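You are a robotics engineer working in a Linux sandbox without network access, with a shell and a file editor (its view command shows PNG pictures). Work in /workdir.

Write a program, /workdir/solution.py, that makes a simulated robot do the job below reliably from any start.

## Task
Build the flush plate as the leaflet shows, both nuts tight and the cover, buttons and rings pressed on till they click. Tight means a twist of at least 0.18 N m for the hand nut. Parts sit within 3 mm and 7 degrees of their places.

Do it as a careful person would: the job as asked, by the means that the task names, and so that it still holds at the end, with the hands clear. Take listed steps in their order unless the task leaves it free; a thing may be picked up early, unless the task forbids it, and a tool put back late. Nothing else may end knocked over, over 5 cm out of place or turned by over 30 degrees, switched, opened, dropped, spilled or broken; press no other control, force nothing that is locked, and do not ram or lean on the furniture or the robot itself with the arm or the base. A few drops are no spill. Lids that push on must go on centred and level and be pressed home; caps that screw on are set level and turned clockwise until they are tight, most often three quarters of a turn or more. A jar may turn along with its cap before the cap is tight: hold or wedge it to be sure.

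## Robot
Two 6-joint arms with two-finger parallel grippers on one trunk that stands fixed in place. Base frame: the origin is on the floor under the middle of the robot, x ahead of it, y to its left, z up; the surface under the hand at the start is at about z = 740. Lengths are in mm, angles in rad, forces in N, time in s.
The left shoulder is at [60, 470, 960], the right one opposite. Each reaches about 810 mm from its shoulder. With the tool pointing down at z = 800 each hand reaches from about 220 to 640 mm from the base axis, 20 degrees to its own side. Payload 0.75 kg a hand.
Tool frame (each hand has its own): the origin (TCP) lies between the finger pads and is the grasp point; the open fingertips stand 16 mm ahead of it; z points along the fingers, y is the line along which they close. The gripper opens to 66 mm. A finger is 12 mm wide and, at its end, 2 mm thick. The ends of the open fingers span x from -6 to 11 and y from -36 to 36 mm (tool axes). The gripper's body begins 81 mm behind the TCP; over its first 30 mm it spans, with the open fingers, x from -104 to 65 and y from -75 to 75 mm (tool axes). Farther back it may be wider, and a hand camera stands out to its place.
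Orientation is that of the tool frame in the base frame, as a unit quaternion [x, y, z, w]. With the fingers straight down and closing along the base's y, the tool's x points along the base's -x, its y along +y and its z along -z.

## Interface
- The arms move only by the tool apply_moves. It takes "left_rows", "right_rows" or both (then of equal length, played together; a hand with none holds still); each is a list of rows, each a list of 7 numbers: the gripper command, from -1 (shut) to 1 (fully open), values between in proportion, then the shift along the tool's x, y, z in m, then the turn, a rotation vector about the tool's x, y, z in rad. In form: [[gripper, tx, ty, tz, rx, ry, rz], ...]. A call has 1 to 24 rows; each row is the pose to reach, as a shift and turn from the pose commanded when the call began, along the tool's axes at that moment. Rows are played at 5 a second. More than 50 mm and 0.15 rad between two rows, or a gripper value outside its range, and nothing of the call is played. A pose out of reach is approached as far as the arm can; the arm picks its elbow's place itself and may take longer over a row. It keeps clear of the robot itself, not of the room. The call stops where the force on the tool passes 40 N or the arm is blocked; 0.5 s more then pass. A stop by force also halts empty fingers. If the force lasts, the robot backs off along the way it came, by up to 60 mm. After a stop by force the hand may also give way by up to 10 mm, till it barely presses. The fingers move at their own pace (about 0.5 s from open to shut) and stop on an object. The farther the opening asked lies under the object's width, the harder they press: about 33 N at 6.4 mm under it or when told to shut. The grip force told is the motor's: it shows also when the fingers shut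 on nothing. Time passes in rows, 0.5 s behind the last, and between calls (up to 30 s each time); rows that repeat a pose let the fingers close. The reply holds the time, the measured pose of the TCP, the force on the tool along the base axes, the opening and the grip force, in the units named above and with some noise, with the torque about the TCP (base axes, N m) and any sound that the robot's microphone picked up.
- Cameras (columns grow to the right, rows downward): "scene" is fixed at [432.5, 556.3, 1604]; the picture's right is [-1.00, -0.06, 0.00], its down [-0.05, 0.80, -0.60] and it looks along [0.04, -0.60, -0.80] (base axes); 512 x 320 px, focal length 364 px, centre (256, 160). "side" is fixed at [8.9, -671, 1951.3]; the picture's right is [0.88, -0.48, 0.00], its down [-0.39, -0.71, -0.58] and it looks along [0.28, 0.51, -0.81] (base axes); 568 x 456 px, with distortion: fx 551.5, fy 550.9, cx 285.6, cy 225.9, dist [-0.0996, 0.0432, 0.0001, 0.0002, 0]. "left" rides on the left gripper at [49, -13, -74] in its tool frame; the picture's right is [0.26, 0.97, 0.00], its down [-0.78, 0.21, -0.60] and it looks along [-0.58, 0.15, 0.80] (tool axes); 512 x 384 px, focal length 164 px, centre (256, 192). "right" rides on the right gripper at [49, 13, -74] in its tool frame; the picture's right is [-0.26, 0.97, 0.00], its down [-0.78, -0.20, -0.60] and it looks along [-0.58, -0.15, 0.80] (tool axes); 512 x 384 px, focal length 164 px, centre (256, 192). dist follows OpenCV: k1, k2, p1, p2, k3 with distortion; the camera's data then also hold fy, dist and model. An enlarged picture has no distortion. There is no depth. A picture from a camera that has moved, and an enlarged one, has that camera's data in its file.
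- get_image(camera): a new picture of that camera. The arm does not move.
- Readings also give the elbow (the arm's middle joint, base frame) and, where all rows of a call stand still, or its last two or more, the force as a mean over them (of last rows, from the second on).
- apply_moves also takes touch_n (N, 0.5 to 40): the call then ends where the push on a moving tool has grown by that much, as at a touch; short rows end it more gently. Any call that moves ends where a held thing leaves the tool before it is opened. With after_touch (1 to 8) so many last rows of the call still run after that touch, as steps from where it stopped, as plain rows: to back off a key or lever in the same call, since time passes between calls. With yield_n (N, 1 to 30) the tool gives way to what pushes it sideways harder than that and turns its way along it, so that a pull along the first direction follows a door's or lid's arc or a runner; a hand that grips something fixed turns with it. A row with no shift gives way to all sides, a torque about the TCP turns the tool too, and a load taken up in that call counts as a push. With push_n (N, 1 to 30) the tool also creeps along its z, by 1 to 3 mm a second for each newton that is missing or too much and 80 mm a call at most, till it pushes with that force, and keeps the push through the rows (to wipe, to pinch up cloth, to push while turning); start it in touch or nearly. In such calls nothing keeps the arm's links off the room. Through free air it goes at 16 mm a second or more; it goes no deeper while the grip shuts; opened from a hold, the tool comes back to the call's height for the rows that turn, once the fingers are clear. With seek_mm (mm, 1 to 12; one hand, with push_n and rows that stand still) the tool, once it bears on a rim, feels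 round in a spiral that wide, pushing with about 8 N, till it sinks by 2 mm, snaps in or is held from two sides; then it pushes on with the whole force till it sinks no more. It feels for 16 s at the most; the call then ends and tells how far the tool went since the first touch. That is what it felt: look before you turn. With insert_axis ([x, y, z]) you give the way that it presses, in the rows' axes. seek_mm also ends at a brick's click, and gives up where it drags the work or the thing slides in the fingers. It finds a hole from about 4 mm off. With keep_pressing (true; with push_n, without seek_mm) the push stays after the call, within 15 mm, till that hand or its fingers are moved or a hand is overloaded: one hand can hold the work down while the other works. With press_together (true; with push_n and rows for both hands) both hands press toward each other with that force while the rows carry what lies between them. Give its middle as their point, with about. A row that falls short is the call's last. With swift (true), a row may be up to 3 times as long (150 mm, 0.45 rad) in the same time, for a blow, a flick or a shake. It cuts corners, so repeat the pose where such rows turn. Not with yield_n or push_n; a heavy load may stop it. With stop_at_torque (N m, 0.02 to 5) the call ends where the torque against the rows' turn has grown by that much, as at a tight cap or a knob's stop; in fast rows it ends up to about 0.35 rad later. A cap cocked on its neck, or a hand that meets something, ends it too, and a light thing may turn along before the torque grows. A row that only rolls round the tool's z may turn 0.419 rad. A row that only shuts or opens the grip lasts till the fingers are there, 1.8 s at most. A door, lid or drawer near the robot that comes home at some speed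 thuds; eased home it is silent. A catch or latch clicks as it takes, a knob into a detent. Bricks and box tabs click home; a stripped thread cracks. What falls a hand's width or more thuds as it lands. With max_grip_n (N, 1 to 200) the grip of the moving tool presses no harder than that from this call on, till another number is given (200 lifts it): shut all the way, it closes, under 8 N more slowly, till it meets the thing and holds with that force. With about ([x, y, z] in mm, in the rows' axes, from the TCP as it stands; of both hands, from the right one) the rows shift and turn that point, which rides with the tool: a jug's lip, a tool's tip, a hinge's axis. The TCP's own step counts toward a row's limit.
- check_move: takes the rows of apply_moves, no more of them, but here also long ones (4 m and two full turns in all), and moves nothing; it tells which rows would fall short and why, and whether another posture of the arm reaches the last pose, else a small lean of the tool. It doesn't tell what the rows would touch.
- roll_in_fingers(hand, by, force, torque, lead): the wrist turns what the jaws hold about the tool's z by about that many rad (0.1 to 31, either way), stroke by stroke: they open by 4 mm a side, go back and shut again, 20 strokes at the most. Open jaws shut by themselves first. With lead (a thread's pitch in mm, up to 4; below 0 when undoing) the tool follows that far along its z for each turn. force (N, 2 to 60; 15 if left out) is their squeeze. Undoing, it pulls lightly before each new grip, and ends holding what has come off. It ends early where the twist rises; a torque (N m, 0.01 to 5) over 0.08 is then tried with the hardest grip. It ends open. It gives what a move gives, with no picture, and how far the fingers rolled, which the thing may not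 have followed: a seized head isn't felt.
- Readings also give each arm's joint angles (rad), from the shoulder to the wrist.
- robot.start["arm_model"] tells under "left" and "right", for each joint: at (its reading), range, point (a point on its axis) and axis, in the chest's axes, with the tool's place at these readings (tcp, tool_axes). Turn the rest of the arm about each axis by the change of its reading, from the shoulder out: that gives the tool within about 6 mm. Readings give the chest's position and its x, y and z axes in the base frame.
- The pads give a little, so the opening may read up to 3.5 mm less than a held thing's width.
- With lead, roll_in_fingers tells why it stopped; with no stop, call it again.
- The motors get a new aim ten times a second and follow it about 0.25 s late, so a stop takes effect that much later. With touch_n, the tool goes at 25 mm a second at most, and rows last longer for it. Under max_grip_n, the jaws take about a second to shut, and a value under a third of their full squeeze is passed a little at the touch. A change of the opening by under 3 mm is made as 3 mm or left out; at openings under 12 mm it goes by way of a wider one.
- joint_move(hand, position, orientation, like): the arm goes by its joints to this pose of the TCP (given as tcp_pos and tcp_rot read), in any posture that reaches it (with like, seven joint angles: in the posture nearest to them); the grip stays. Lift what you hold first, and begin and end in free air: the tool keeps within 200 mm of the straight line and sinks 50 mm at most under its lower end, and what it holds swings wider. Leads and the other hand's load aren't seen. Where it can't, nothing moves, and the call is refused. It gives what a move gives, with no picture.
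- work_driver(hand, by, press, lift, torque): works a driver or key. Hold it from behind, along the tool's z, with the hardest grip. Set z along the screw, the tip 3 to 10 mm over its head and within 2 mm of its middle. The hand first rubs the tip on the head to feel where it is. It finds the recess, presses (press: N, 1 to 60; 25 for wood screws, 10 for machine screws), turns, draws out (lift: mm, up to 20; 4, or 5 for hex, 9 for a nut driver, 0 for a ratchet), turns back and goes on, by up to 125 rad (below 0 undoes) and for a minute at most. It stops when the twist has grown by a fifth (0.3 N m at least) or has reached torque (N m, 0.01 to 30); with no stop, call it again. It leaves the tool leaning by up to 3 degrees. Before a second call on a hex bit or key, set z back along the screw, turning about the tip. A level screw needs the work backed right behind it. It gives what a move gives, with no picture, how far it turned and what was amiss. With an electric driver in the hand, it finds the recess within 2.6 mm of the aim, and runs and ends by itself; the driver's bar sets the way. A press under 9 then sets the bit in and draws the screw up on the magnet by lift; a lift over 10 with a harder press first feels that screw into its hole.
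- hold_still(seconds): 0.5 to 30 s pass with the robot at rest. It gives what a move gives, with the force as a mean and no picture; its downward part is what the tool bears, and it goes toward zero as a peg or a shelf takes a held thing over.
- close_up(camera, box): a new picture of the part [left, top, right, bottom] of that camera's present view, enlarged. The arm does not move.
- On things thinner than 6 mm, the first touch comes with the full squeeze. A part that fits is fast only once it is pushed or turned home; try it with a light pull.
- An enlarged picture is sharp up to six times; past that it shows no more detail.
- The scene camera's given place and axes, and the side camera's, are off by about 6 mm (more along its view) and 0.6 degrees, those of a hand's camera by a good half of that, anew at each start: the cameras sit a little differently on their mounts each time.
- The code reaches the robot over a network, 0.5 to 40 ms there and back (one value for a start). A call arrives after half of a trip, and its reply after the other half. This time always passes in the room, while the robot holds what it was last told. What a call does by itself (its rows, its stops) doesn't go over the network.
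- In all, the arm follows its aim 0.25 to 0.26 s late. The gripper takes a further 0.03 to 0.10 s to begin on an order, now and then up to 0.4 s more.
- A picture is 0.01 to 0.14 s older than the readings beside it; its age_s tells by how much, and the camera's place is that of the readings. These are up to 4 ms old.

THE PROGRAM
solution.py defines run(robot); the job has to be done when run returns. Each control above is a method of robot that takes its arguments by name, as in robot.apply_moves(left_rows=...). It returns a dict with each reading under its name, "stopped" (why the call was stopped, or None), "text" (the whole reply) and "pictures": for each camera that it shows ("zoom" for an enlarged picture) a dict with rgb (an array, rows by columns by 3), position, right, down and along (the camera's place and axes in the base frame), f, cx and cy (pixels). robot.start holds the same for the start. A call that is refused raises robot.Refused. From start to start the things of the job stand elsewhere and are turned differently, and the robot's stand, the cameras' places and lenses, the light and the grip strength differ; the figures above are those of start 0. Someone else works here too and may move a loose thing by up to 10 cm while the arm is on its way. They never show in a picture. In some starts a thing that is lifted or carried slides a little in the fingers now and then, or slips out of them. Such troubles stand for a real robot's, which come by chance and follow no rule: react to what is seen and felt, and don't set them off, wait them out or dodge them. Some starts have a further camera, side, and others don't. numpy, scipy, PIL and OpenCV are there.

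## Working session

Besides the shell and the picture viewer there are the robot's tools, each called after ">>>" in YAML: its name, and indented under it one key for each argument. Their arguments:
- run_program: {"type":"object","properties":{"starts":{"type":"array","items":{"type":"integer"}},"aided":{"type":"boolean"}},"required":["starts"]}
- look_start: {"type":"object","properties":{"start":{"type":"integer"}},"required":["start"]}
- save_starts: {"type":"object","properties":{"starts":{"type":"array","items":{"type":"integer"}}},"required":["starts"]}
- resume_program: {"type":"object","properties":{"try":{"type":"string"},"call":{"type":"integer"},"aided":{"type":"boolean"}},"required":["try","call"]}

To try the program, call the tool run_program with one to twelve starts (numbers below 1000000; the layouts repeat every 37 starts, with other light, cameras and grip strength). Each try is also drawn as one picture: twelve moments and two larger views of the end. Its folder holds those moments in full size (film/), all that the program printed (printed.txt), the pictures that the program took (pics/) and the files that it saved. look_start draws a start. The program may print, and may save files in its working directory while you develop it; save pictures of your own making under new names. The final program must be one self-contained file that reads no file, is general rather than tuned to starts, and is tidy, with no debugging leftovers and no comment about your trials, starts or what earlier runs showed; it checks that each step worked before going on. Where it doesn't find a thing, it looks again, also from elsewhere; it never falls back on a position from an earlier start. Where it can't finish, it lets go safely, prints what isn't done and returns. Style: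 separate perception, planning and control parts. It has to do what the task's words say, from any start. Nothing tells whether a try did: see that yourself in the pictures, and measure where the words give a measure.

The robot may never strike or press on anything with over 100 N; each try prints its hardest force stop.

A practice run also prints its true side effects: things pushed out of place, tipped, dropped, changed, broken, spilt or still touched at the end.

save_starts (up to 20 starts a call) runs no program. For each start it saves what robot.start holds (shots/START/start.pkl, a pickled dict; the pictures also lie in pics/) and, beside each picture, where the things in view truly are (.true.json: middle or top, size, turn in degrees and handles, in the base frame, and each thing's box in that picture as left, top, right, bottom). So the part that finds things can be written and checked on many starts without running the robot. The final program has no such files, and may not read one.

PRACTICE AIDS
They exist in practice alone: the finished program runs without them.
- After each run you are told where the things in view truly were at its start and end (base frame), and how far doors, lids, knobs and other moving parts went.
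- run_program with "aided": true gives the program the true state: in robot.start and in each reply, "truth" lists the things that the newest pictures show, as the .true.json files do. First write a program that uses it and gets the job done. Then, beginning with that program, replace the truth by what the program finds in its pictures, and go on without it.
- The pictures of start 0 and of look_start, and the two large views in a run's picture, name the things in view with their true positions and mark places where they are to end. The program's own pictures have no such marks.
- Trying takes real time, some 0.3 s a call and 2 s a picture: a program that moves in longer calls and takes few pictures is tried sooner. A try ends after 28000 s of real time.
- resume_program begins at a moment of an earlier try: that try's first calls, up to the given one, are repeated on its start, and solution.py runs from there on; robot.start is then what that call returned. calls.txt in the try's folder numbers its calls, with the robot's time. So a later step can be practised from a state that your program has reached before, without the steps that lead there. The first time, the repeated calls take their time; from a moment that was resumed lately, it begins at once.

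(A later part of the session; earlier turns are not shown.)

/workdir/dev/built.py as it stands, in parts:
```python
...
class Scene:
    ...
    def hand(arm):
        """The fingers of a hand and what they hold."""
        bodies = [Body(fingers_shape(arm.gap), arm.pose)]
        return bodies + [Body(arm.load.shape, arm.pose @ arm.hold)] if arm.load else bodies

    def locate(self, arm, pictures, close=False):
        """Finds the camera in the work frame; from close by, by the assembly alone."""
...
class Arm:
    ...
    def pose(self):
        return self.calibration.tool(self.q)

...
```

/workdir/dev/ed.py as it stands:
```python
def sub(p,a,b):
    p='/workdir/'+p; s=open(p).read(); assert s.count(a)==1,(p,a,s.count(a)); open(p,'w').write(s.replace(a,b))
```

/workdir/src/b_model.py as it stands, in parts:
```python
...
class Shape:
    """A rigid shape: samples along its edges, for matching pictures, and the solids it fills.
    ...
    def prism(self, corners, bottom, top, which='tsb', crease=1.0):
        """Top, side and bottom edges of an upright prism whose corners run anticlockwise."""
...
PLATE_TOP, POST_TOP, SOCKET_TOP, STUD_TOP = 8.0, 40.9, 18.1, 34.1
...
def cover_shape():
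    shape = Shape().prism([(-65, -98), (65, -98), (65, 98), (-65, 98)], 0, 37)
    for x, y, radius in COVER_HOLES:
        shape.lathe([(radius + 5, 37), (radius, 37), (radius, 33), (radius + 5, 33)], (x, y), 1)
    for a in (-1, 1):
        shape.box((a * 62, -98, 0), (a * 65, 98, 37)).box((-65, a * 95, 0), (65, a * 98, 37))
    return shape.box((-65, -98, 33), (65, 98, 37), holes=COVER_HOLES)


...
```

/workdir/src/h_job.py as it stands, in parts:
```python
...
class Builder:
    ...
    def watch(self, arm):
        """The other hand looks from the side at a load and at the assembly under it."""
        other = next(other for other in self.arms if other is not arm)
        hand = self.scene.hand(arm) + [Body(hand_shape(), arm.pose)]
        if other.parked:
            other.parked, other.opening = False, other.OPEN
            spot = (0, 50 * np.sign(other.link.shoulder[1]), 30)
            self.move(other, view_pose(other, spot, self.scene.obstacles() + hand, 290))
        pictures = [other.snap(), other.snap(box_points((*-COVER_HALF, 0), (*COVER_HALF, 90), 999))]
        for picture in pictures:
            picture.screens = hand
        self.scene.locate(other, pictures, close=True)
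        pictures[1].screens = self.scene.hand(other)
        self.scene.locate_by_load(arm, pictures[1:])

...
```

```bash
cd /workdir/dev; python - <<'EOF'
from ed import sub
sub('src/b_model.py','''    shape = Shape().prism([(-65, -98), (65, -98), (65, 98), (-65, 98)], 0, 37)
''','''    shape = Shape().prism([(-64.7, -97.7), (64.7, -97.7), (64.7, 97.7), (-64.7, 97.7)], 0.3, 36.9)
''')
sub('src/b_model.py','''[(radius + 5, 37), (radius, 37), (radius, 33), (radius + 5, 33)]''','''[(radius + 5, 36.9), (radius, 36.9), (radius, 33.3), (radius + 5, 33.3)]''')
sub('src/h_job.py','''        self.scene.locate(other, pictures, close=True)''','''        self.scene.locate(other, pictures, close=hand[1].pose[2, 3] > POST_TOP)''')
EOF
python build.py; cd ..; sed -n '/FIT large trim/,/FIT small trim/p' runs/043_start52/o.txt | cut -c1-220;  sed -n '/FIT small trim/,$p' runs/043_start50/o.txt | cut -c1-150
```

```text
[864] FIT large trim ring cpu 205 06:44:06 clock None
[864] TAKE large trim ring left tilt 15 w 59.2 cost 1.1 from [ 45.36 165.34   0.11] to [-0. 42. 44.]
[869]   part large trim ring [-1.45  0.78 -0.03 -0.28 -1.32  0.  ] share 0.88 n 849 [ 43.92 166.12   0.08]
     truth large trim ring [ 47. 164.   5.] yaw -88.0 tilt 0 [ 0. 11.]
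[873]     up 3 h 4.9 [-0.57 -0.06  0.    0.08 -3.83  6.63]
[876]     low 3 h -1.4 [  0.49  -0.01   0.     0.1  -10.98   6.72] Fz 3.9
[880]   held [ -3.12   0.18   0.26  -8.02 -10.5    2.39] share 0.85 n 849 at [ 41.67 166.23  31.1 ] axis [-12.51  20.76] gap 57.3
[883]   held [-0.03  0.02  0.08 -0.37 -0.78  0.07] share 0.86 n 891 at [-6.27 43.66 86.88] axis [-1.36  3.58] gap 57.3
[885]     up 1 h 6.6 [  0.02  -0.35   0.   -10.92  -7.74  -2.11]
      locate left [-0.07 -0.01 -0.68  0.29 -0.8   0.4 ] share 0.82 n 930
[888]   held [ 0.01 -0.01 -0.02  0.19  0.37 -0.04] share 0.89 n 891 at [ 0.43 41.97 62.61] axis [ 1.14 -3.01] gap 57.3
[889]     up 1 h 7.8 [ -0.33  -0.24   0.   -12.48  -9.54   0.4 ]
[892]     low 3 h -0.8 [  1.89  -2.     0.   -15.95 -15.61  -2.52] Fz 0.1
[895]   held [ 0.01 -0.01 -0.03 -0.88  8.63  0.24] share 0.87 n 798 at [-1.95 44.66 45.93] axis [ 19.05 -16.56] gap 57.3
[898]     up 2 h 7.9 [  1.75  -0.66  -0.   -10.4  -11.5    5.71]
      locate left [ 0.14 -0.45 -0.35 -0.56 -0.19 -0.89] share 0.87 n 877
[901]   held [-0.02  0.   -0.02 -0.54 -1.2   0.15] share 0.88 n 896 at [-1.12 42.1  63.86] axis [ 1.07 -0.63] gap 57.3
[905]     up 4 h 3.5 [ 0.24  0.09  0.   -8.22 -3.53  5.99]
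[907]     low 2 h -0.1 [ 0.92 -1.47  0.   -7.76 -6.81 -0.36] Fz 2.1
[910]   held [-0.07 -0.05 -0.04 -4.11 29.99  1.27] share 0.85 n 784 at [-2.54 45.6  45.69] axis [ 24.43 -23.61] gap 57.0
[915]     up 4 h 7.2 [0.17 1.94 0.   4.31 1.11 1.9 ]
      locate left [-0.02  0.21 -0.12 -0.62  1.01 -1.05] share 0.87 n 1069
[918]   held [-0.03  0.02  0.02 -0.25 -2.53  0.06] share 0.88 n 904 at [ 0.5  39.37 63.27] axis [-12.44  14.21] gap 57.0
[919]     up 1 h 5.5 [-0.71 -0.24  0.    2.14  6.06 -3.28]
[922]     low 3 h 1.1 [-0.87  0.9   0.    3.44  7.38  3.91] Fz 3.1
[925]   held [ 0.03 -0.03 -0.01  0.29  2.71 -0.05] share 0.88 n 805 at [-0.62 43.94 45.97] axis [0.51 0.95] gap 57.0
[929]   part large trim ring [-0.83  1.63  1.99 77.61 71.77 -0.  ] share 0.86 n 772 [-1.23 44.06 44.02]
     truth large trim ring [ 1. 42. 50.] yaw -77.0 tilt 6 [40. 59.]
[929] PRESS large trim ring
      locate left [-0.01  0.42  0.77 -0.26 -0.74  0.23] share 0.67 n 517
[934]     up 1 h 3.7 [-0.18  1.08  0.   -3.14 -0.79 -9.21]
   STOP stopped in row 3 (left hand): the force on the tool passed its limit at 40 N (the readings are from after the stop); the commanded pose is now the measured one F [ 1.3 -1.   2.7] T [ 0.14  0.01 -0.04]
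[946]   part large trim ring [-0.39  0.23 -0.31 48.56 36.27 -4.03] share 0.83 n 606 [-1.82 44.56 43.76]
     truth large trim ring [ 1. 42. 49.] yaw -76.0 tilt 9 [38. 61.]
Trying again: the large trim ring did not click home.
[946] TAKE large trim ring left tilt 20 w 59.2 cost 2.5 from [-1.82 44.56 43.76] to [-0. 42. 44.]
[949]   part large trim ring [ 0.03  0.07  0.09  2.06  1.49 -0.03] share 0.83 n 632 [-1.8  44.64 43.86]
     truth large trim ring [ 1. 42. 49.] yaw -76.0 tilt 9 [38. 61.]
[951]     up 1 h 3.9 [ 0.78 -0.81  0.   -9.16 -4.54 -2.32]
[955]     low 4 h 0.1 [-0.04  0.43  0.   -4.99 -4.17 -1.05] Fz 3.3
[959]   held [-0.92  0.21 -0.15 -0.97 -2.57  0.4 ] share 0.83 n 899 at [-2.46 45.25 67.91] axis [ 109.24 -129.25] gap 57.9
[962]   held [-0.03 -0.01  0.02  0.08 -0.69 -0.02] share 0.80 n 910 at [-1.17 42.21 86.86] axis [-8.52  3.41] gap 57.9
[965]     up 2 h 3.8 [-0.21 -0.17  0.   -9.88 -4.1   2.12]
      locate left [-0.11  0.26 -0.2   0.21 -0.43  1.32] share 0.78 n 992
[968]   held [ 0.03  0.   -0.06  0.67  1.11 -0.24] share 0.81 n 911 at [ 0.48 42.06 59.72] axis [ 1.18 -4.27] gap 57.9
[968]     up 0 h 3.7 [ 0.2  -0.74  0.   -8.71 -5.65  0.  ]
[971]     low 3 h 1.2 [-0.97  1.53  0.   -3.83 -8.65  3.77] Fz 3.0
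[974]   held [ 0.03 -0.01 -0.01 -0.49  0.82  0.18] share 0.86 n 813 at [ 0.44 41.31 45.63] axis [ 8.79 -4.22] gap 57.9
[978]   part large trim ring [0.37 0.23 0.1  2.42 0.64 0.  ] share 0.82 n 658 [ 0.37 42.25 42.1 ]
     truth large trim ring [ 2. 41. 48.] yaw -76.0 tilt 0 [42. 53.]
[978] PRESS large trim ring
      locate left [ 0.01 -0.33 -0.29 -1.18  1.53 -0.49] share 0.83 n 645
[985]     up 3 h 1.9 [-0.28 -0.34  0.   -5.72 -8.87 -0.07]
   HEARD 'snap'
[997]   part large trim ring [ 0.13 -0.14 -1.3  -0.09  3.54  0.  ] share 0.86 n 904 [ 0.48 42.1  40.8 ]
     truth large trim ring [ 2. 40. 47.] yaw -76.0 tilt 0 [41. 52.]
[997] FIT small trim ring cpu 223 06:45:24 clock None
[839] FIT small trim ring cpu 97 06:42:29 clock None
[839] TAKE small trim ring right tilt 35 w 47.3 cost 2.1 from [-119.35 -282.09   -0.75] to [  0. -42.  44.]
      locate right [  6.39  -1.36   0.83 -12.81  -3.56   4.63] share 0.73 n 140
[843]   part small trim ring [-0.54 -2.07 -0.94  4.06 -0.78 -0.  ] share 0.75 n 760 [-119.88 -284.13   -1.69]
     truth small trim ring [-113. -286.    5.] yaw -139.0 tilt 0 [ 0. 11.]
[845]     up 1 h 4.1 [-0.42  0.29  0.    7.64 -9.66  4.99]
[848]     low 3 h 0.8 [-1.53 -1.73  0.   -5.63  2.88 -1.22] Fz 2.0
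[852]   held [-0.44 -0.41 -0.61  3.46  9.36 -2.47] share 0.77 n 836 at [-116.76 -279.37   27.78] axis [ -0.46 -23.72] gap 45.4
[856]   held [ 0.04  0.01  0.13  0.19 -0.64 -0.14] share 0.75 n 839 at [ -2.31 -43.24  82.99] axis [-2.09  6.7 ] gap 45.4
[858]     up 1 h 8.1 [ 0.19  0.31  0.   10.61 -9.13 -1.8 ]
      locate right [-0.15 -0.1   0.1   1.06  0.78  0.32] share 0.77 n 1269
[861]   held [-0.01 -0.02 -0.    0.86  0.19 -0.61] share 0.77 n 839 at [  1.15 -41.68  63.95] axis [-1.05  3.43] gap 45.4
[865]     up 4 h 0.8 [-0.21 -0.15  0.   -2.74 -4.01 -0.22]
[869]     low 4 h -0.6 [-0.37 -0.78  0.   -3.28 -0.05 -4.83] Fz 3.3
[872]   held [-0.1   0.04 -0.02  4.13 38.61 -3.16] share 0.95 n 519 at [  0.21 -41.9   42.92] axis [27.76 29.76] gap 45.4
[876]   part small trim ring [ 0.54  0.2  -0.44 -0.61  1.89 -0.  ] share 0.88 n 576 [  0.53 -41.8   41.56]
     truth small trim ring [  6. -47.  48.] yaw -48.0 tilt 0 [42. 53.]
[876] PRESS small trim ring
      locate left [ 0.27 -0.64  0.2   2.04  1.99  1.48] share 0.77 n 756
[884]     up 1 h 3.1 [  0.84  -0.55   0.   -11.12  -3.02  -3.66]
[896]   part small trim ring [-0.41 -0.39  0.33  1.24 -0.91 -0.  ] share 0.88 n 602 [  0.12 -42.19  41.89]
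     truth small trim ring [  6. -47.  48.] yaw -44.0 tilt 0 [42. 53.]
Trying again: the small trim ring did not click home.
[896] PRESS small trim ring
      locate left [-0.06  0.04 -0.02  0.42  0.43 -0.47] share 0.86 n 761
[903]     up 3 h 2.6 [ 1.03  0.51  0.   -8.26 -9.78 -1.51]
   HEARD 'snap'
[911]   part small trim ring [ 0.28 -0.29 -1.24  0.34 -0.01 -0.  ] share 0.87 n 586 [  0.4  -42.48  40.64]
     truth small trim ring [  6. -47.  47.] yaw -43.0 tilt 0 [41. 52.]
The flush plate is built.
```

```bash
cd /workdir; wc -l src/*.py; cat solution.py; cat dev/build.py; ls runs | tail -12
```

```text
   107 src/a_math.py
   422 src/b_model.py
    67 src/c_kin.py
   320 src/d_see.py
   199 src/d_tell.py
   278 src/e_plan.py
   190 src/f_arm.py
   458 src/h_job.py
  2041 total
import sys,os; sys.path.insert(0,'/workdir/dev')
from job import *
def run(robot):
    n=int(os.getcwd().split('start')[-1])
    drops={52:{'cross brace':1},58:{'near hand nut':1,'large flush button':1}}.get(n,{})
    go(robot,drops=drops)
"""concatenate src into dev/built.py ; with argument 'final' also into solution.py"""
import glob,sys
s=''.join(open(f).read() for f in sorted(glob.glob('/workdir/src/*.py')))
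open('/workdir/dev/built.py','w').write(s)
if 'final' in sys.argv: open('/workdir/solution.py','w').write(s)
041_start46
041_start47
041_start51
042_start51
043_start50
043_start52
043_start58
043_start60
043_start74
043_start80
043_start84
043_start88
```

```bash
cd /workdir; cat src/h_job.py
```

```text
# What each arm's camera looks at to survey the work place: x, y, its distance and the tool's lean.
VIEWS = ([(-100, 70, 300, 0.0), (-60, 20, 230, 0.3), (20, 230, 250, 0.25), (-120, 290, 280, 0.0)],
         [(-100, -70, 300, 0.0), (-60, -20, 230, 0.3), (-20, -220, 250, 0.25), (-120, -340, 280, 0.0)])
TWISTS = {False: 0.28, True: 0.21}  # N m at which a nut is left: as a rule, and where the pads slip before that
NUT_SQUEEZE = 31.0  # at which the pads slip round a nut before its thread can suffer
NUT_OPENING = 2 * NUT.radius + 15


class Builder:
    """The skills that build the flush plate."""

    def __init__(self, robot):
        self.robot, self.scene = robot, Scene()
        self.arms = [Arm(robot, side) for side in ('left', 'right')]

    # ----- Moving about and looking -----

    def travel(self, arm, goal):
        for other in self.arms:
            if other is not arm:
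                self.park(other)
        arm.parked = False
        self.move(arm, goal)

    def park(self, arm):
        if not arm.parked:
            self.move(arm, parking_pose(arm))
            arm.parked = True

    def move(self, arm, goal):
        points = tool_points(max(arm.gap, arm.opening))
        if arm.load:
            points = np.vstack([points, arm.load.corners(arm.hold)])
        if not arm.follow(route(arm.calibration, arm.pose, goal, points, self.scene.obstacles()), rest=1):
            raise Trouble('the %s arm did not get through: %s' % (arm.side, arm.stopped))

    def look(self, arm, *details, close=False):
        """Takes a picture and enlargements round sets of points, and places the camera by them."""
        pictures = [arm.snap()] + [arm.snap(points) for points in details]
        self.scene.locate(arm, pictures, close)
        return [self.scene.prepare(arm, picture) for picture in pictures]

    def see_part(self, arm, part, shift=(3, 3, 0.7), tilt=0.002, close=False):
        """Measures where a part lies, and loses it if it is not about where it was believed to be."""
        pictures = self.look(arm, part.corners(), close=close)
        match = self.scene.match_part(pictures[1:], part, shift, tilt)
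        if match.share < 0.42:
            part.lose()
            raise Trouble('the %s is not where it was expected' % part.name)
        part.pose = match.moved(part.pose)
        return pictures

    def see_load(self, arm, slide, target=None, nearer=0.0):
        """Measures how the load lies in the fingers, and where the assembly is below it. The load
        may be known to be nearer to the camera than it looks."""
        self.check_load(arm)
        details = [arm.load.corners(arm.pose @ arm.hold)]
        hides_plate = arm.load.kind is COVER and norm(details[0].mean(0)[:2]) < 40
        if target is not None:
            details.append(box_points(target[:3, 3] - (60, 60, 0), target[:3, 3] + (60, 60, 5), 200))
        picture = arm.snap(details[0]) if hides_plate else self.look(arm, *details, close=target is not None)[1]
        seen = self.scene.match_load(arm, [picture], slide).moved(arm.pose @ arm.hold)
        arm.hold = inv(arm.pose) @ shifted(seen, nearer * unit(picture.pose[:3, 3] - seen[:3, 3]))
        if hides_plate:
            self.watch(arm)

    def watch(self, arm):
        """The other hand looks from the side at a load and at the assembly under it."""
        other = next(other for other in self.arms if other is not arm)
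        hand = self.scene.hand(arm) + [Body(hand_shape(), arm.pose)]
        if other.parked:
            other.parked, other.opening = False, other.OPEN
            spot = (0, 50 * np.sign(other.link.shoulder[1]), 30)
            self.move(other, view_pose(other, spot, self.scene.obstacles() + hand, 290))
        pictures = [other.snap(), other.snap(box_points((*-COVER_HALF, 0), (*COVER_HALF, 90), 999))]
        for picture in pictures:
            picture.screens = hand
        self.scene.locate(other, pictures, close=hand[1].pose[2, 3] > POST_TOP)
        pictures[1].screens = self.scene.hand(other)
        self.scene.locate_by_load(arm, pictures[1:])

    @staticmethod
    def check_load(arm):
        if arm.gap < 4:
            raise Trouble('the %s slipped out of the fingers' % arm.load.name)

    # ----- Finding the parts -----

    def get_bearings(self):
        """Finds the board roughly in the scene camera, and each hand camera's mount by its fingers."""
        start = self.robot.start['pictures']
        place = board_places([(Picture(start['scene']), 2.0)], self.scene.fixed, 749)[0][0]
        for arm in self.arms:
            picture = Picture(start[arm.side])
            picture.pose = arm.told_mount
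            match = Match([picture], [Body(fingers_shape(arm.gap))], spread(3, 0.007), arm.told_mount[:3, 3])
            arm.calibration = Calibration(arm.link, place, inv(match.moved(np.eye(4))) @ arm.told_mount,
                                          match.cov_after + spread(0.1, 0.001))
        self.arms[1].parked = True

    def survey(self, aside):
        pictures = []
        for arm, views in sorted(zip(self.arms, VIEWS), key=lambda pair: pair[0].parked):
            for x, y, distance, lean in views:
                arm.opening = arm.OPEN
                self.travel(arm, view_pose(arm, (x, y, 0), self.scene.obstacles(), distance, lean, aside))
                picture = arm.mosaic()
                self.scene.locate(arm, [picture])
                pictures += [self.scene.prepare(arm, picture)] if arm.calibration.sights else []
        return pictures

    def look_closer(self, spot, size):
        """Enlarged pictures of a spot from three sides."""
        arm = min(self.arms, key=lambda arm: norm(put(arm.calibration.base, arm.link.shoulder) - spot))
        pictures = []
        for aside, lean in ((-0.7, 0.3), (0, -0.1), (0.7, 0.3)):
            arm.opening = arm.OPEN
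            self.travel(arm, view_pose(arm, spot, self.scene.obstacles(), 130 + size, lean, aside))
            pictures += self.look(arm, box_points(spot - size, spot + size, 999))[1:]
        return pictures

    def seek(self, part, pictures, thorough):
        """Looks for a part in pictures, and more closely where it is in doubt or may have toppled."""
        kind, search = part.kind, self.scene.search
        found = search(pictures, kind)
        if found and found[0][0] > SURE and part.last_seen is None:
            part.pose = found[0][1]
            return
        if not thorough:
            return
        fallen = [] if found and found[0][0] > SURE else search(pictures, kind, toppled=True)
        for spot in spots_to_check(part, found, fallen):
            part.sought_at.append(spot)
            closer, region = self.look_closer(spot, kind.radius + 35), spot[:2] + np.array([[-30], [30]])
            found = sum((search(closer, kind, toppled, region, heaped=True) for toppled in (False, True)), [])
            found += [self.scene.evidence(closer, kind, pose, self.scene.things())
                      for pose in (part.last_seen, part.at(part.rest)) if pose is not None]
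            evidence, pose = max(found, key=lambda one: one[0] or 0)
            if (evidence or 0) > SURE:
                part.pose, part.last_seen = pose, None
                return

    def take_stock(self, wanted):
        """Surveys the work place, from other sides again if need be, until a part is found."""
        for aside in (0, 0.5, -0.5):
            pictures = self.survey(aside)
            self.scene.review(pictures)
            for thorough in (False, True):
                for part in sorted(self.scene.parts, key=lambda part: -part.kind.radius):
                    if part.pose is None and pictures:
                        self.seek(part, pictures, thorough)
            if wanted.pose is not None:
                return
        raise Lost('the %s is nowhere to be seen' % wanted.name)

    # ----- Fine moves -----

    def line_up(self, arm, goal, point, hover, tolerance=0.8):
        """Brings a point of the tool over its goal."""
        for k in range(5):
            height, error = arm.miss(goal, point)
            if norm(error[:2]) < tolerance and abs(error[5]) < tolerance * 0.01 and 0 < height < hover + 5:
                break
            drop = 0 if 2 < height < hover + 3 else height - hover
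            arm.trim(goal, point, drop, gain=0.6 if k else 0.9)

    def lower(self, arm, goal, point, straight=0.0, limit=6.0):
        """Goes down to a goal, the last part of the way straight, unless the tool bears on
        something before. Gives the height that is left."""
        aim = min(straight, arm.miss(goal, point)[0])
        for k in range(20):
            height = arm.miss(goal, point)[0]
            if height < 1.3 or (k and arm.force[2] > limit):
                break
            drop = np.clip(0.7 * height, min(height - 0.3, 2), max(5, 0.7 * (height - straight)))
            onward = max(0, aim - height + drop) if height < straight - 0.5 else 0
            arm.trim(raised(goal, aim), point, drop, 0.6, onward)
            aim -= onward
        return arm.miss(goal, point)[0]

    def sink(self, arm, goal, point, depth):
        """Lowers the load by a depth to its goal, and feels round for the way in where it catches."""
        height = self.lower(arm, goal, point, depth, limit=5)
        for width in (1.5, 2.2, 3.0):
            if height < 1.5:
                break
            arm.rub(raised(goal, height), point, width)
            if arm.miss(goal, point)[0] < height - 1:
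                height = self.lower(arm, goal, point, depth)
        arm.ease()

    # ----- Taking and setting down -----

    def take(self, part, move):
        arm, grip, kind = move.arm, move.grip, part.kind
        tool_in_part, toppled = inv(part.pose) @ move.take, tilt_of(part.pose) > 0.05
        clear = part.corners()[:, 2].max() - put(move.take, tool_points(grip.opening))[:, 2].min()
        arm.opening = grip.opening
        self.travel(arm, raised(move.take, clear + 22))
        pictures = self.see_part(arm, part, *((2, 0.05) if toppled else ()))
        self.scene.review(pictures[:1], 200)
        tool = part.pose @ tool_in_part
        arm.go(raised(tool, clear + 7), pace=6)
        self.line_up(arm, raised(tool, clear), PINCH, 4, 1.5)
        if self.lower(arm, tool, PINCH, clear) > 4:
            arm.go(raised(arm.pose, 25), pace=8)
            raise Trouble('the fingers do not get round the ' + part.name)
        arm.set_gap(0, max_grip_n=200)
        arm.load, arm.hold, part.pose = part, squeezed(kind, inv(arm.pose) @ part.pose, tool_in_part), None
        if abs(arm.gap - grip.width + 1) > 4:
            self.release(arm)
            raise Trouble('the fingers got no proper hold of the ' + part.name)
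        arm.go(raised(arm.pose, 25), pace=8)
        self.see_load(arm, 1.5)

    def choose_target(self, arm, place):
        """The place, turned as suits the arm and raised as far as the fingertips need."""
        for height in (0, 1.5, 3, 5, 8):
            tools = spun(arm.load.kind, raised(place, height), inv(arm.hold))
            tool = best_tool(arm.calibration, tools, arm.gap + 8, self.scene.obstacles())[1]
            if tool is not None:
                return tool @ arm.hold
        raise Trouble('the place for the %s is out of reach as it is held' % arm.load.name)

    @staticmethod
    def tool_for(arm, target, height):
        """The tool's pose that has the load at a height over a target."""
        rotation = target[:3, :3]
        if arm.load.kind.round:
            now = arm.pose @ arm.hold
            rotation = turn(turn_between(now[:3, 2], target[:3, 2])) @ now[:3, :3]
        return frame((*target[:2, 3], height), rotation) @ inv(arm.hold)

    def insert(self, arm):
        """Puts the load on what takes it."""
        part = arm.load
        target = self.choose_target(arm, part.at(part.rest))
        depth, nearer = part.entry - target[2, 3], 0.0
        over = raised(target, depth) @ inv(arm.hold)
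        self.travel(arm, raised(over, 29))
        self.see_load(arm, 0.7)
        arm.go(self.tool_for(arm, target, part.entry + 14), pace=6)
        for attempt in range(5):
            self.line_up(arm, self.tool_for(arm, target, part.entry), arm.hold[:3, 3], 8, 2)
            self.see_load(arm, 0.7, part.at(part.entry), nearer)
            goal, point = self.tool_for(arm, target, part.entry), arm.hold[:3, 3]
            self.line_up(arm, goal, point, 5)
            self.sink(arm, raised(goal, -depth), point, depth)
            self.see_load(arm, 1.5, nearer=nearer)
            reached = arm.pose @ arm.hold
            if part.lines_up(reached, target[2, 3] + 2.5 + attempt / 2, 0.05 + 0.02 * attempt):
                self.release(arm)
                part.pose = part.at(part.rest) if part.kind.round else part.pose
                self.see_part(arm, part, (2, 2, 3), 0.04)
                return
            if part.kind is SPRING and abs(part.entry - reached[2, 3]) < 6:
                # Coils show their distance poorly; standing on the rod, the spring's height tells it.
                nearer += np.clip(2 * (part.entry - reached[2, 3]), -2.5, 2.5)
            arm.go(raised(goal, 6), pace=5)
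        raise Trouble('the %s does not go in' % part.name)

    def set_down(self, arm, place):
        """Sets the load on a free place."""
        part, target = arm.load, self.choose_target(arm, place)
        self.travel(arm, raised(target, 45) @ inv(arm.hold))
        self.see_load(arm, 0.7)
        goal, point = self.tool_for(arm, target, target[2, 3]), arm.hold[:3, 3]
        arm.go(raised(goal, 20), pace=6)
        self.line_up(arm, raised(goal, 12), point, 4, 1.5)
        self.lower(arm, raised(goal, -0.5), point, 12, limit=5)
        self.check_load(arm)
        arm.ease()
        self.release(arm)
        if tilt_of(place) > 0.05:
            part.lose()
        else:
            part.pose = level(*part.pose[:2, 3], place[2, 3], yaw_of(part.pose))
            self.see_part(arm, part)

    def release(self, arm):
        part = arm.load
        arm.load, part.pose = None, arm.pose @ arm.hold
        arm.set_gap(arm.gap + 10)
        arm.go(raised(arm.pose, 40), pace=8)

    def bring(self, part):
        """Puts a part in its place, or on the way there where no arm can do it in one move."""
        twins = [twin for twin in self.scene.lying if twin.kind is part.kind and not twin.seated]
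        target = part.at(part.rest + 2)
        for planner in (plan_direct, plan_relay, plan_righting):
            moves = [(planner(self.arms, part.kind, source, target, self.scene.obstacles(twin)), twin)
                     for twin in twins for source in part.kind.readings(twin.pose)]
            move, twin = min(moves, key=lambda pair: pair[0].cost if pair[0] else np.inf)
            if move:
                break
        else:
            part.lose()
            raise Trouble('no hand can take the %s as it seems to lie' % part.name)
        twin.pose, part.pose = part.pose, move.source
        self.take(part, move)
        if planner is plan_direct:
            self.insert(move.arm)
        else:
            self.set_down(move.arm, move.place)

    def secure(self):
        """Moves away from the board's front edge what a jolt could tip over it and off the counter."""
        for part in self.scene.lying:
            margin = put(part.pose, part.kind.middle)[0] - BOARD[0, 0]
            if margin < 1 + part.kind.height / 8 and not part.secured:
                part.secured = True
                if move := plan_aside(self.arms, part.kind, part.pose, self.scene.obstacles(part)):
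                    self.take(part, move)
                    self.set_down(move.arm, move.place)

    # ----- Fastening -----

    def stroke(self, arm, tools, back, twist):
        """Turns a nut along tool poses, from where the hand stands, and goes back along others."""
        start = tools[0]
        offset = (put(arm.pose, PINCH) - put(start, PINCH)).clip(-3, 3)
        onto = inv(start) @ shifted(start, offset - start[:3, 1] * (offset @ start[:3, 1]))
        arm.follow([arm.calibration.joints(tool @ onto) for tool in tools[1:]], rest=2, opening=0, push=3,
                   max_grip_n=NUT_SQUEEZE, stop_at_torque=twist)
        if abs(arm.gap - 2 * NUT.radius) > 2.5:
            arm.opening = arm.gap + 6
            arm.go(raised(arm.pose, 30), pace=6)
            raise Trouble('the fingers came off the nut')
        tight = 'torque' in (arm.stopped or '')
        reached = np.argmax([tool[:3, 1] @ arm.pose[:3, 1] for tool in tools])
        arm.follow([arm.calibration.joints(tool) for tool in back[reached::-1]], rest=1, opening=NUT_OPENING)
        return reached * STROKE_STEP, tight

    def tighten(self, nut):
        """Runs a nut down its stud, stroke by stroke, until it twice stands the twist."""
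        _, tools, arm = min(((*plan_strokes(arm, nut.seat, self.scene.obstacles(nut)), arm) for arm in self.arms),
                            key=lambda plan: plan[0])
        if tools is None:
            raise Lost('no hand can turn the ' + nut.name)
        height, arm.opening, nut.tries = nut.proud, NUT_OPENING, nut.tries + 1
        self.travel(arm, raised(tools[0], height + 34))
        self.look(arm, nut.corners(), close=True)
        arm.go(raised(tools[0], height + 20), pace=6)
        self.line_up(arm, raised(tools[0], height + 12), PINCH, 4, 1.5)
        self.lower(arm, raised(tools[0], height + 1), PINCH, 11)
        turned, looked, idle, lift, stood, first = 0.0, 0.0, 0.0, 0.0, 0, height
        while stood < 2:
            start = raised(tools[0], height)
            lift -= 0.4 * arm.miss(start, PINCH)[0]
            angle, tight = self.stroke(arm, [raised(tool, height) for tool in tools],
                                       [raised(tool, height + lift) for tool in tools], TWISTS[idle > 10 or nut.tries > 1])
            turned, height = turned + max(angle, 0.3), max(0, height - angle / (2 * np.pi))
            if tight or not angle or turned > looked + 2.8:
                self.see_part(arm, nut, (0.5, 0.5, 1), close=True)
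                looked, height = turned, max(0, nut.proud)
            stood, idle = (stood + 1) * (tight and height < 1), (idle + angle) * (height < 1)
            if turned > 2 * np.pi * (first - height + 4):
                raise Trouble('the %s does not get tight' % nut.name)
        arm.go(raised(arm.pose, 30), pace=6)

    @property
    def clicked(self):
        return any(arm.clicked for arm in self.arms)

    def press(self, part):
        """Presses a part with the fingertips, harder and harder, until it clicks.

        A part that stands several such presses without a sound counts as home if it looks so."""
        kind = part.kind
        gap = 2 * kind.radius - 8 if kind in (LARGE_RING, SMALL_RING) else 0
        arm, tool = plan_press(self.arms, np.r_[part.pose[:2, 3], part.pose[2, 3] + kind.height], gap,
                               self.scene.obstacles())
        if arm is None:
            raise Lost('no hand can press the ' + part.name)
        arm.opening = gap
        self.travel(arm, raised(tool, 28))
        self.look(arm, part.corners(), close=True)
        arm.go(raised(tool, 12), pace=6)
        self.line_up(arm, raised(tool, 2), TIP, 4, 1.2)
        posture, part.tries = arm.calibration.joints(tool), part.tries + 1
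        for force in range(4, 36, 4):
            if not arm.bear([posture] * 3, [force - 2, force, force], TIP) or self.clicked:
                break
        arm.bear([posture] * 3, [force / 2, 0, 0], TIP)
        arm.opening = max(gap, 44)
        arm.go(raised(arm.pose, 35), pace=8)
        self.see_part(arm, part, (1, 1, 1.5), 0.02)
        if not (part.in_place and (self.clicked or part.tries >= 3 and part.proud < 0.5)):
            raise Trouble('the %s did not click home' % part.name)

    # ----- The job -----

    def fit(self, part):
        """Brings a part to its place and fastens it, and starts over from how things lie after a trouble."""
        for arm in self.arms:
            arm.clicked = False
        for attempt in range(10):
            try:
                self.empty_hands()
                if part.pose is None:
                    self.take_stock(part)
                if not part.in_place:
                    self.bring(part)
                if part.in_place:
                    if part.kind is NUT:
                        self.secure()
                        self.tighten(part)
                    elif part.rest > part.seat[2, 3]:
                        self.press(part)
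                    part.pose, part.seated = part.seat, True
                    return
            except Trouble as trouble:
                print('Trying again: %s.' % trouble)
        raise Lost('the %s could not be fitted' % part.name)

    def empty_hands(self):
        """Sets down what a hand still holds, and notes what it has dropped."""
        for arm in self.arms:
            if arm.load and arm.gap < 4:
                arm.load.last_seen, arm.load = arm.pose @ arm.hold, None
            elif arm.load:
                self.set_down(arm, plan_rest(arm, self.scene.obstacles()))

    def inspect(self, parts):
        """Looks over fitted parts from three sides, and loses those that do not show in their places."""
        pictures = self.look_closer(Z * 25, 65)
        for part in parts:
            evidence = self.scene.evidence(pictures, part.kind, part.pose, self.scene.things(part))[0]
            if evidence is not None and evidence < DOUBTFUL:
                part.lose()

    def fit_all(self, parts):
        for part in parts:
            if not part.seated:
                self.fit(part)

    def build(self):
        self.get_bearings()
        inner = self.scene.parts[:[part.kind for part in self.scene.parts].index(COVER)]
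        try:
            self.fit_all(inner)
            self.inspect(inner)
            self.fit_all(self.scene.parts)
            print('The flush plate is built.')
        except Lost as reason:
            print('Not done: %s. Still to fit: %s.'
                  % (reason, ', '.join(part.name for part in self.scene.parts if not part.seated)))
        for step in [self.empty_hands] * 2 + [partial(self.park, arm) for arm in self.arms] * 2:
            try:
                step()
            except Trouble as trouble:
                print('While clearing up: %s.' % trouble)


def run(robot):
    Builder(robot).build()
```

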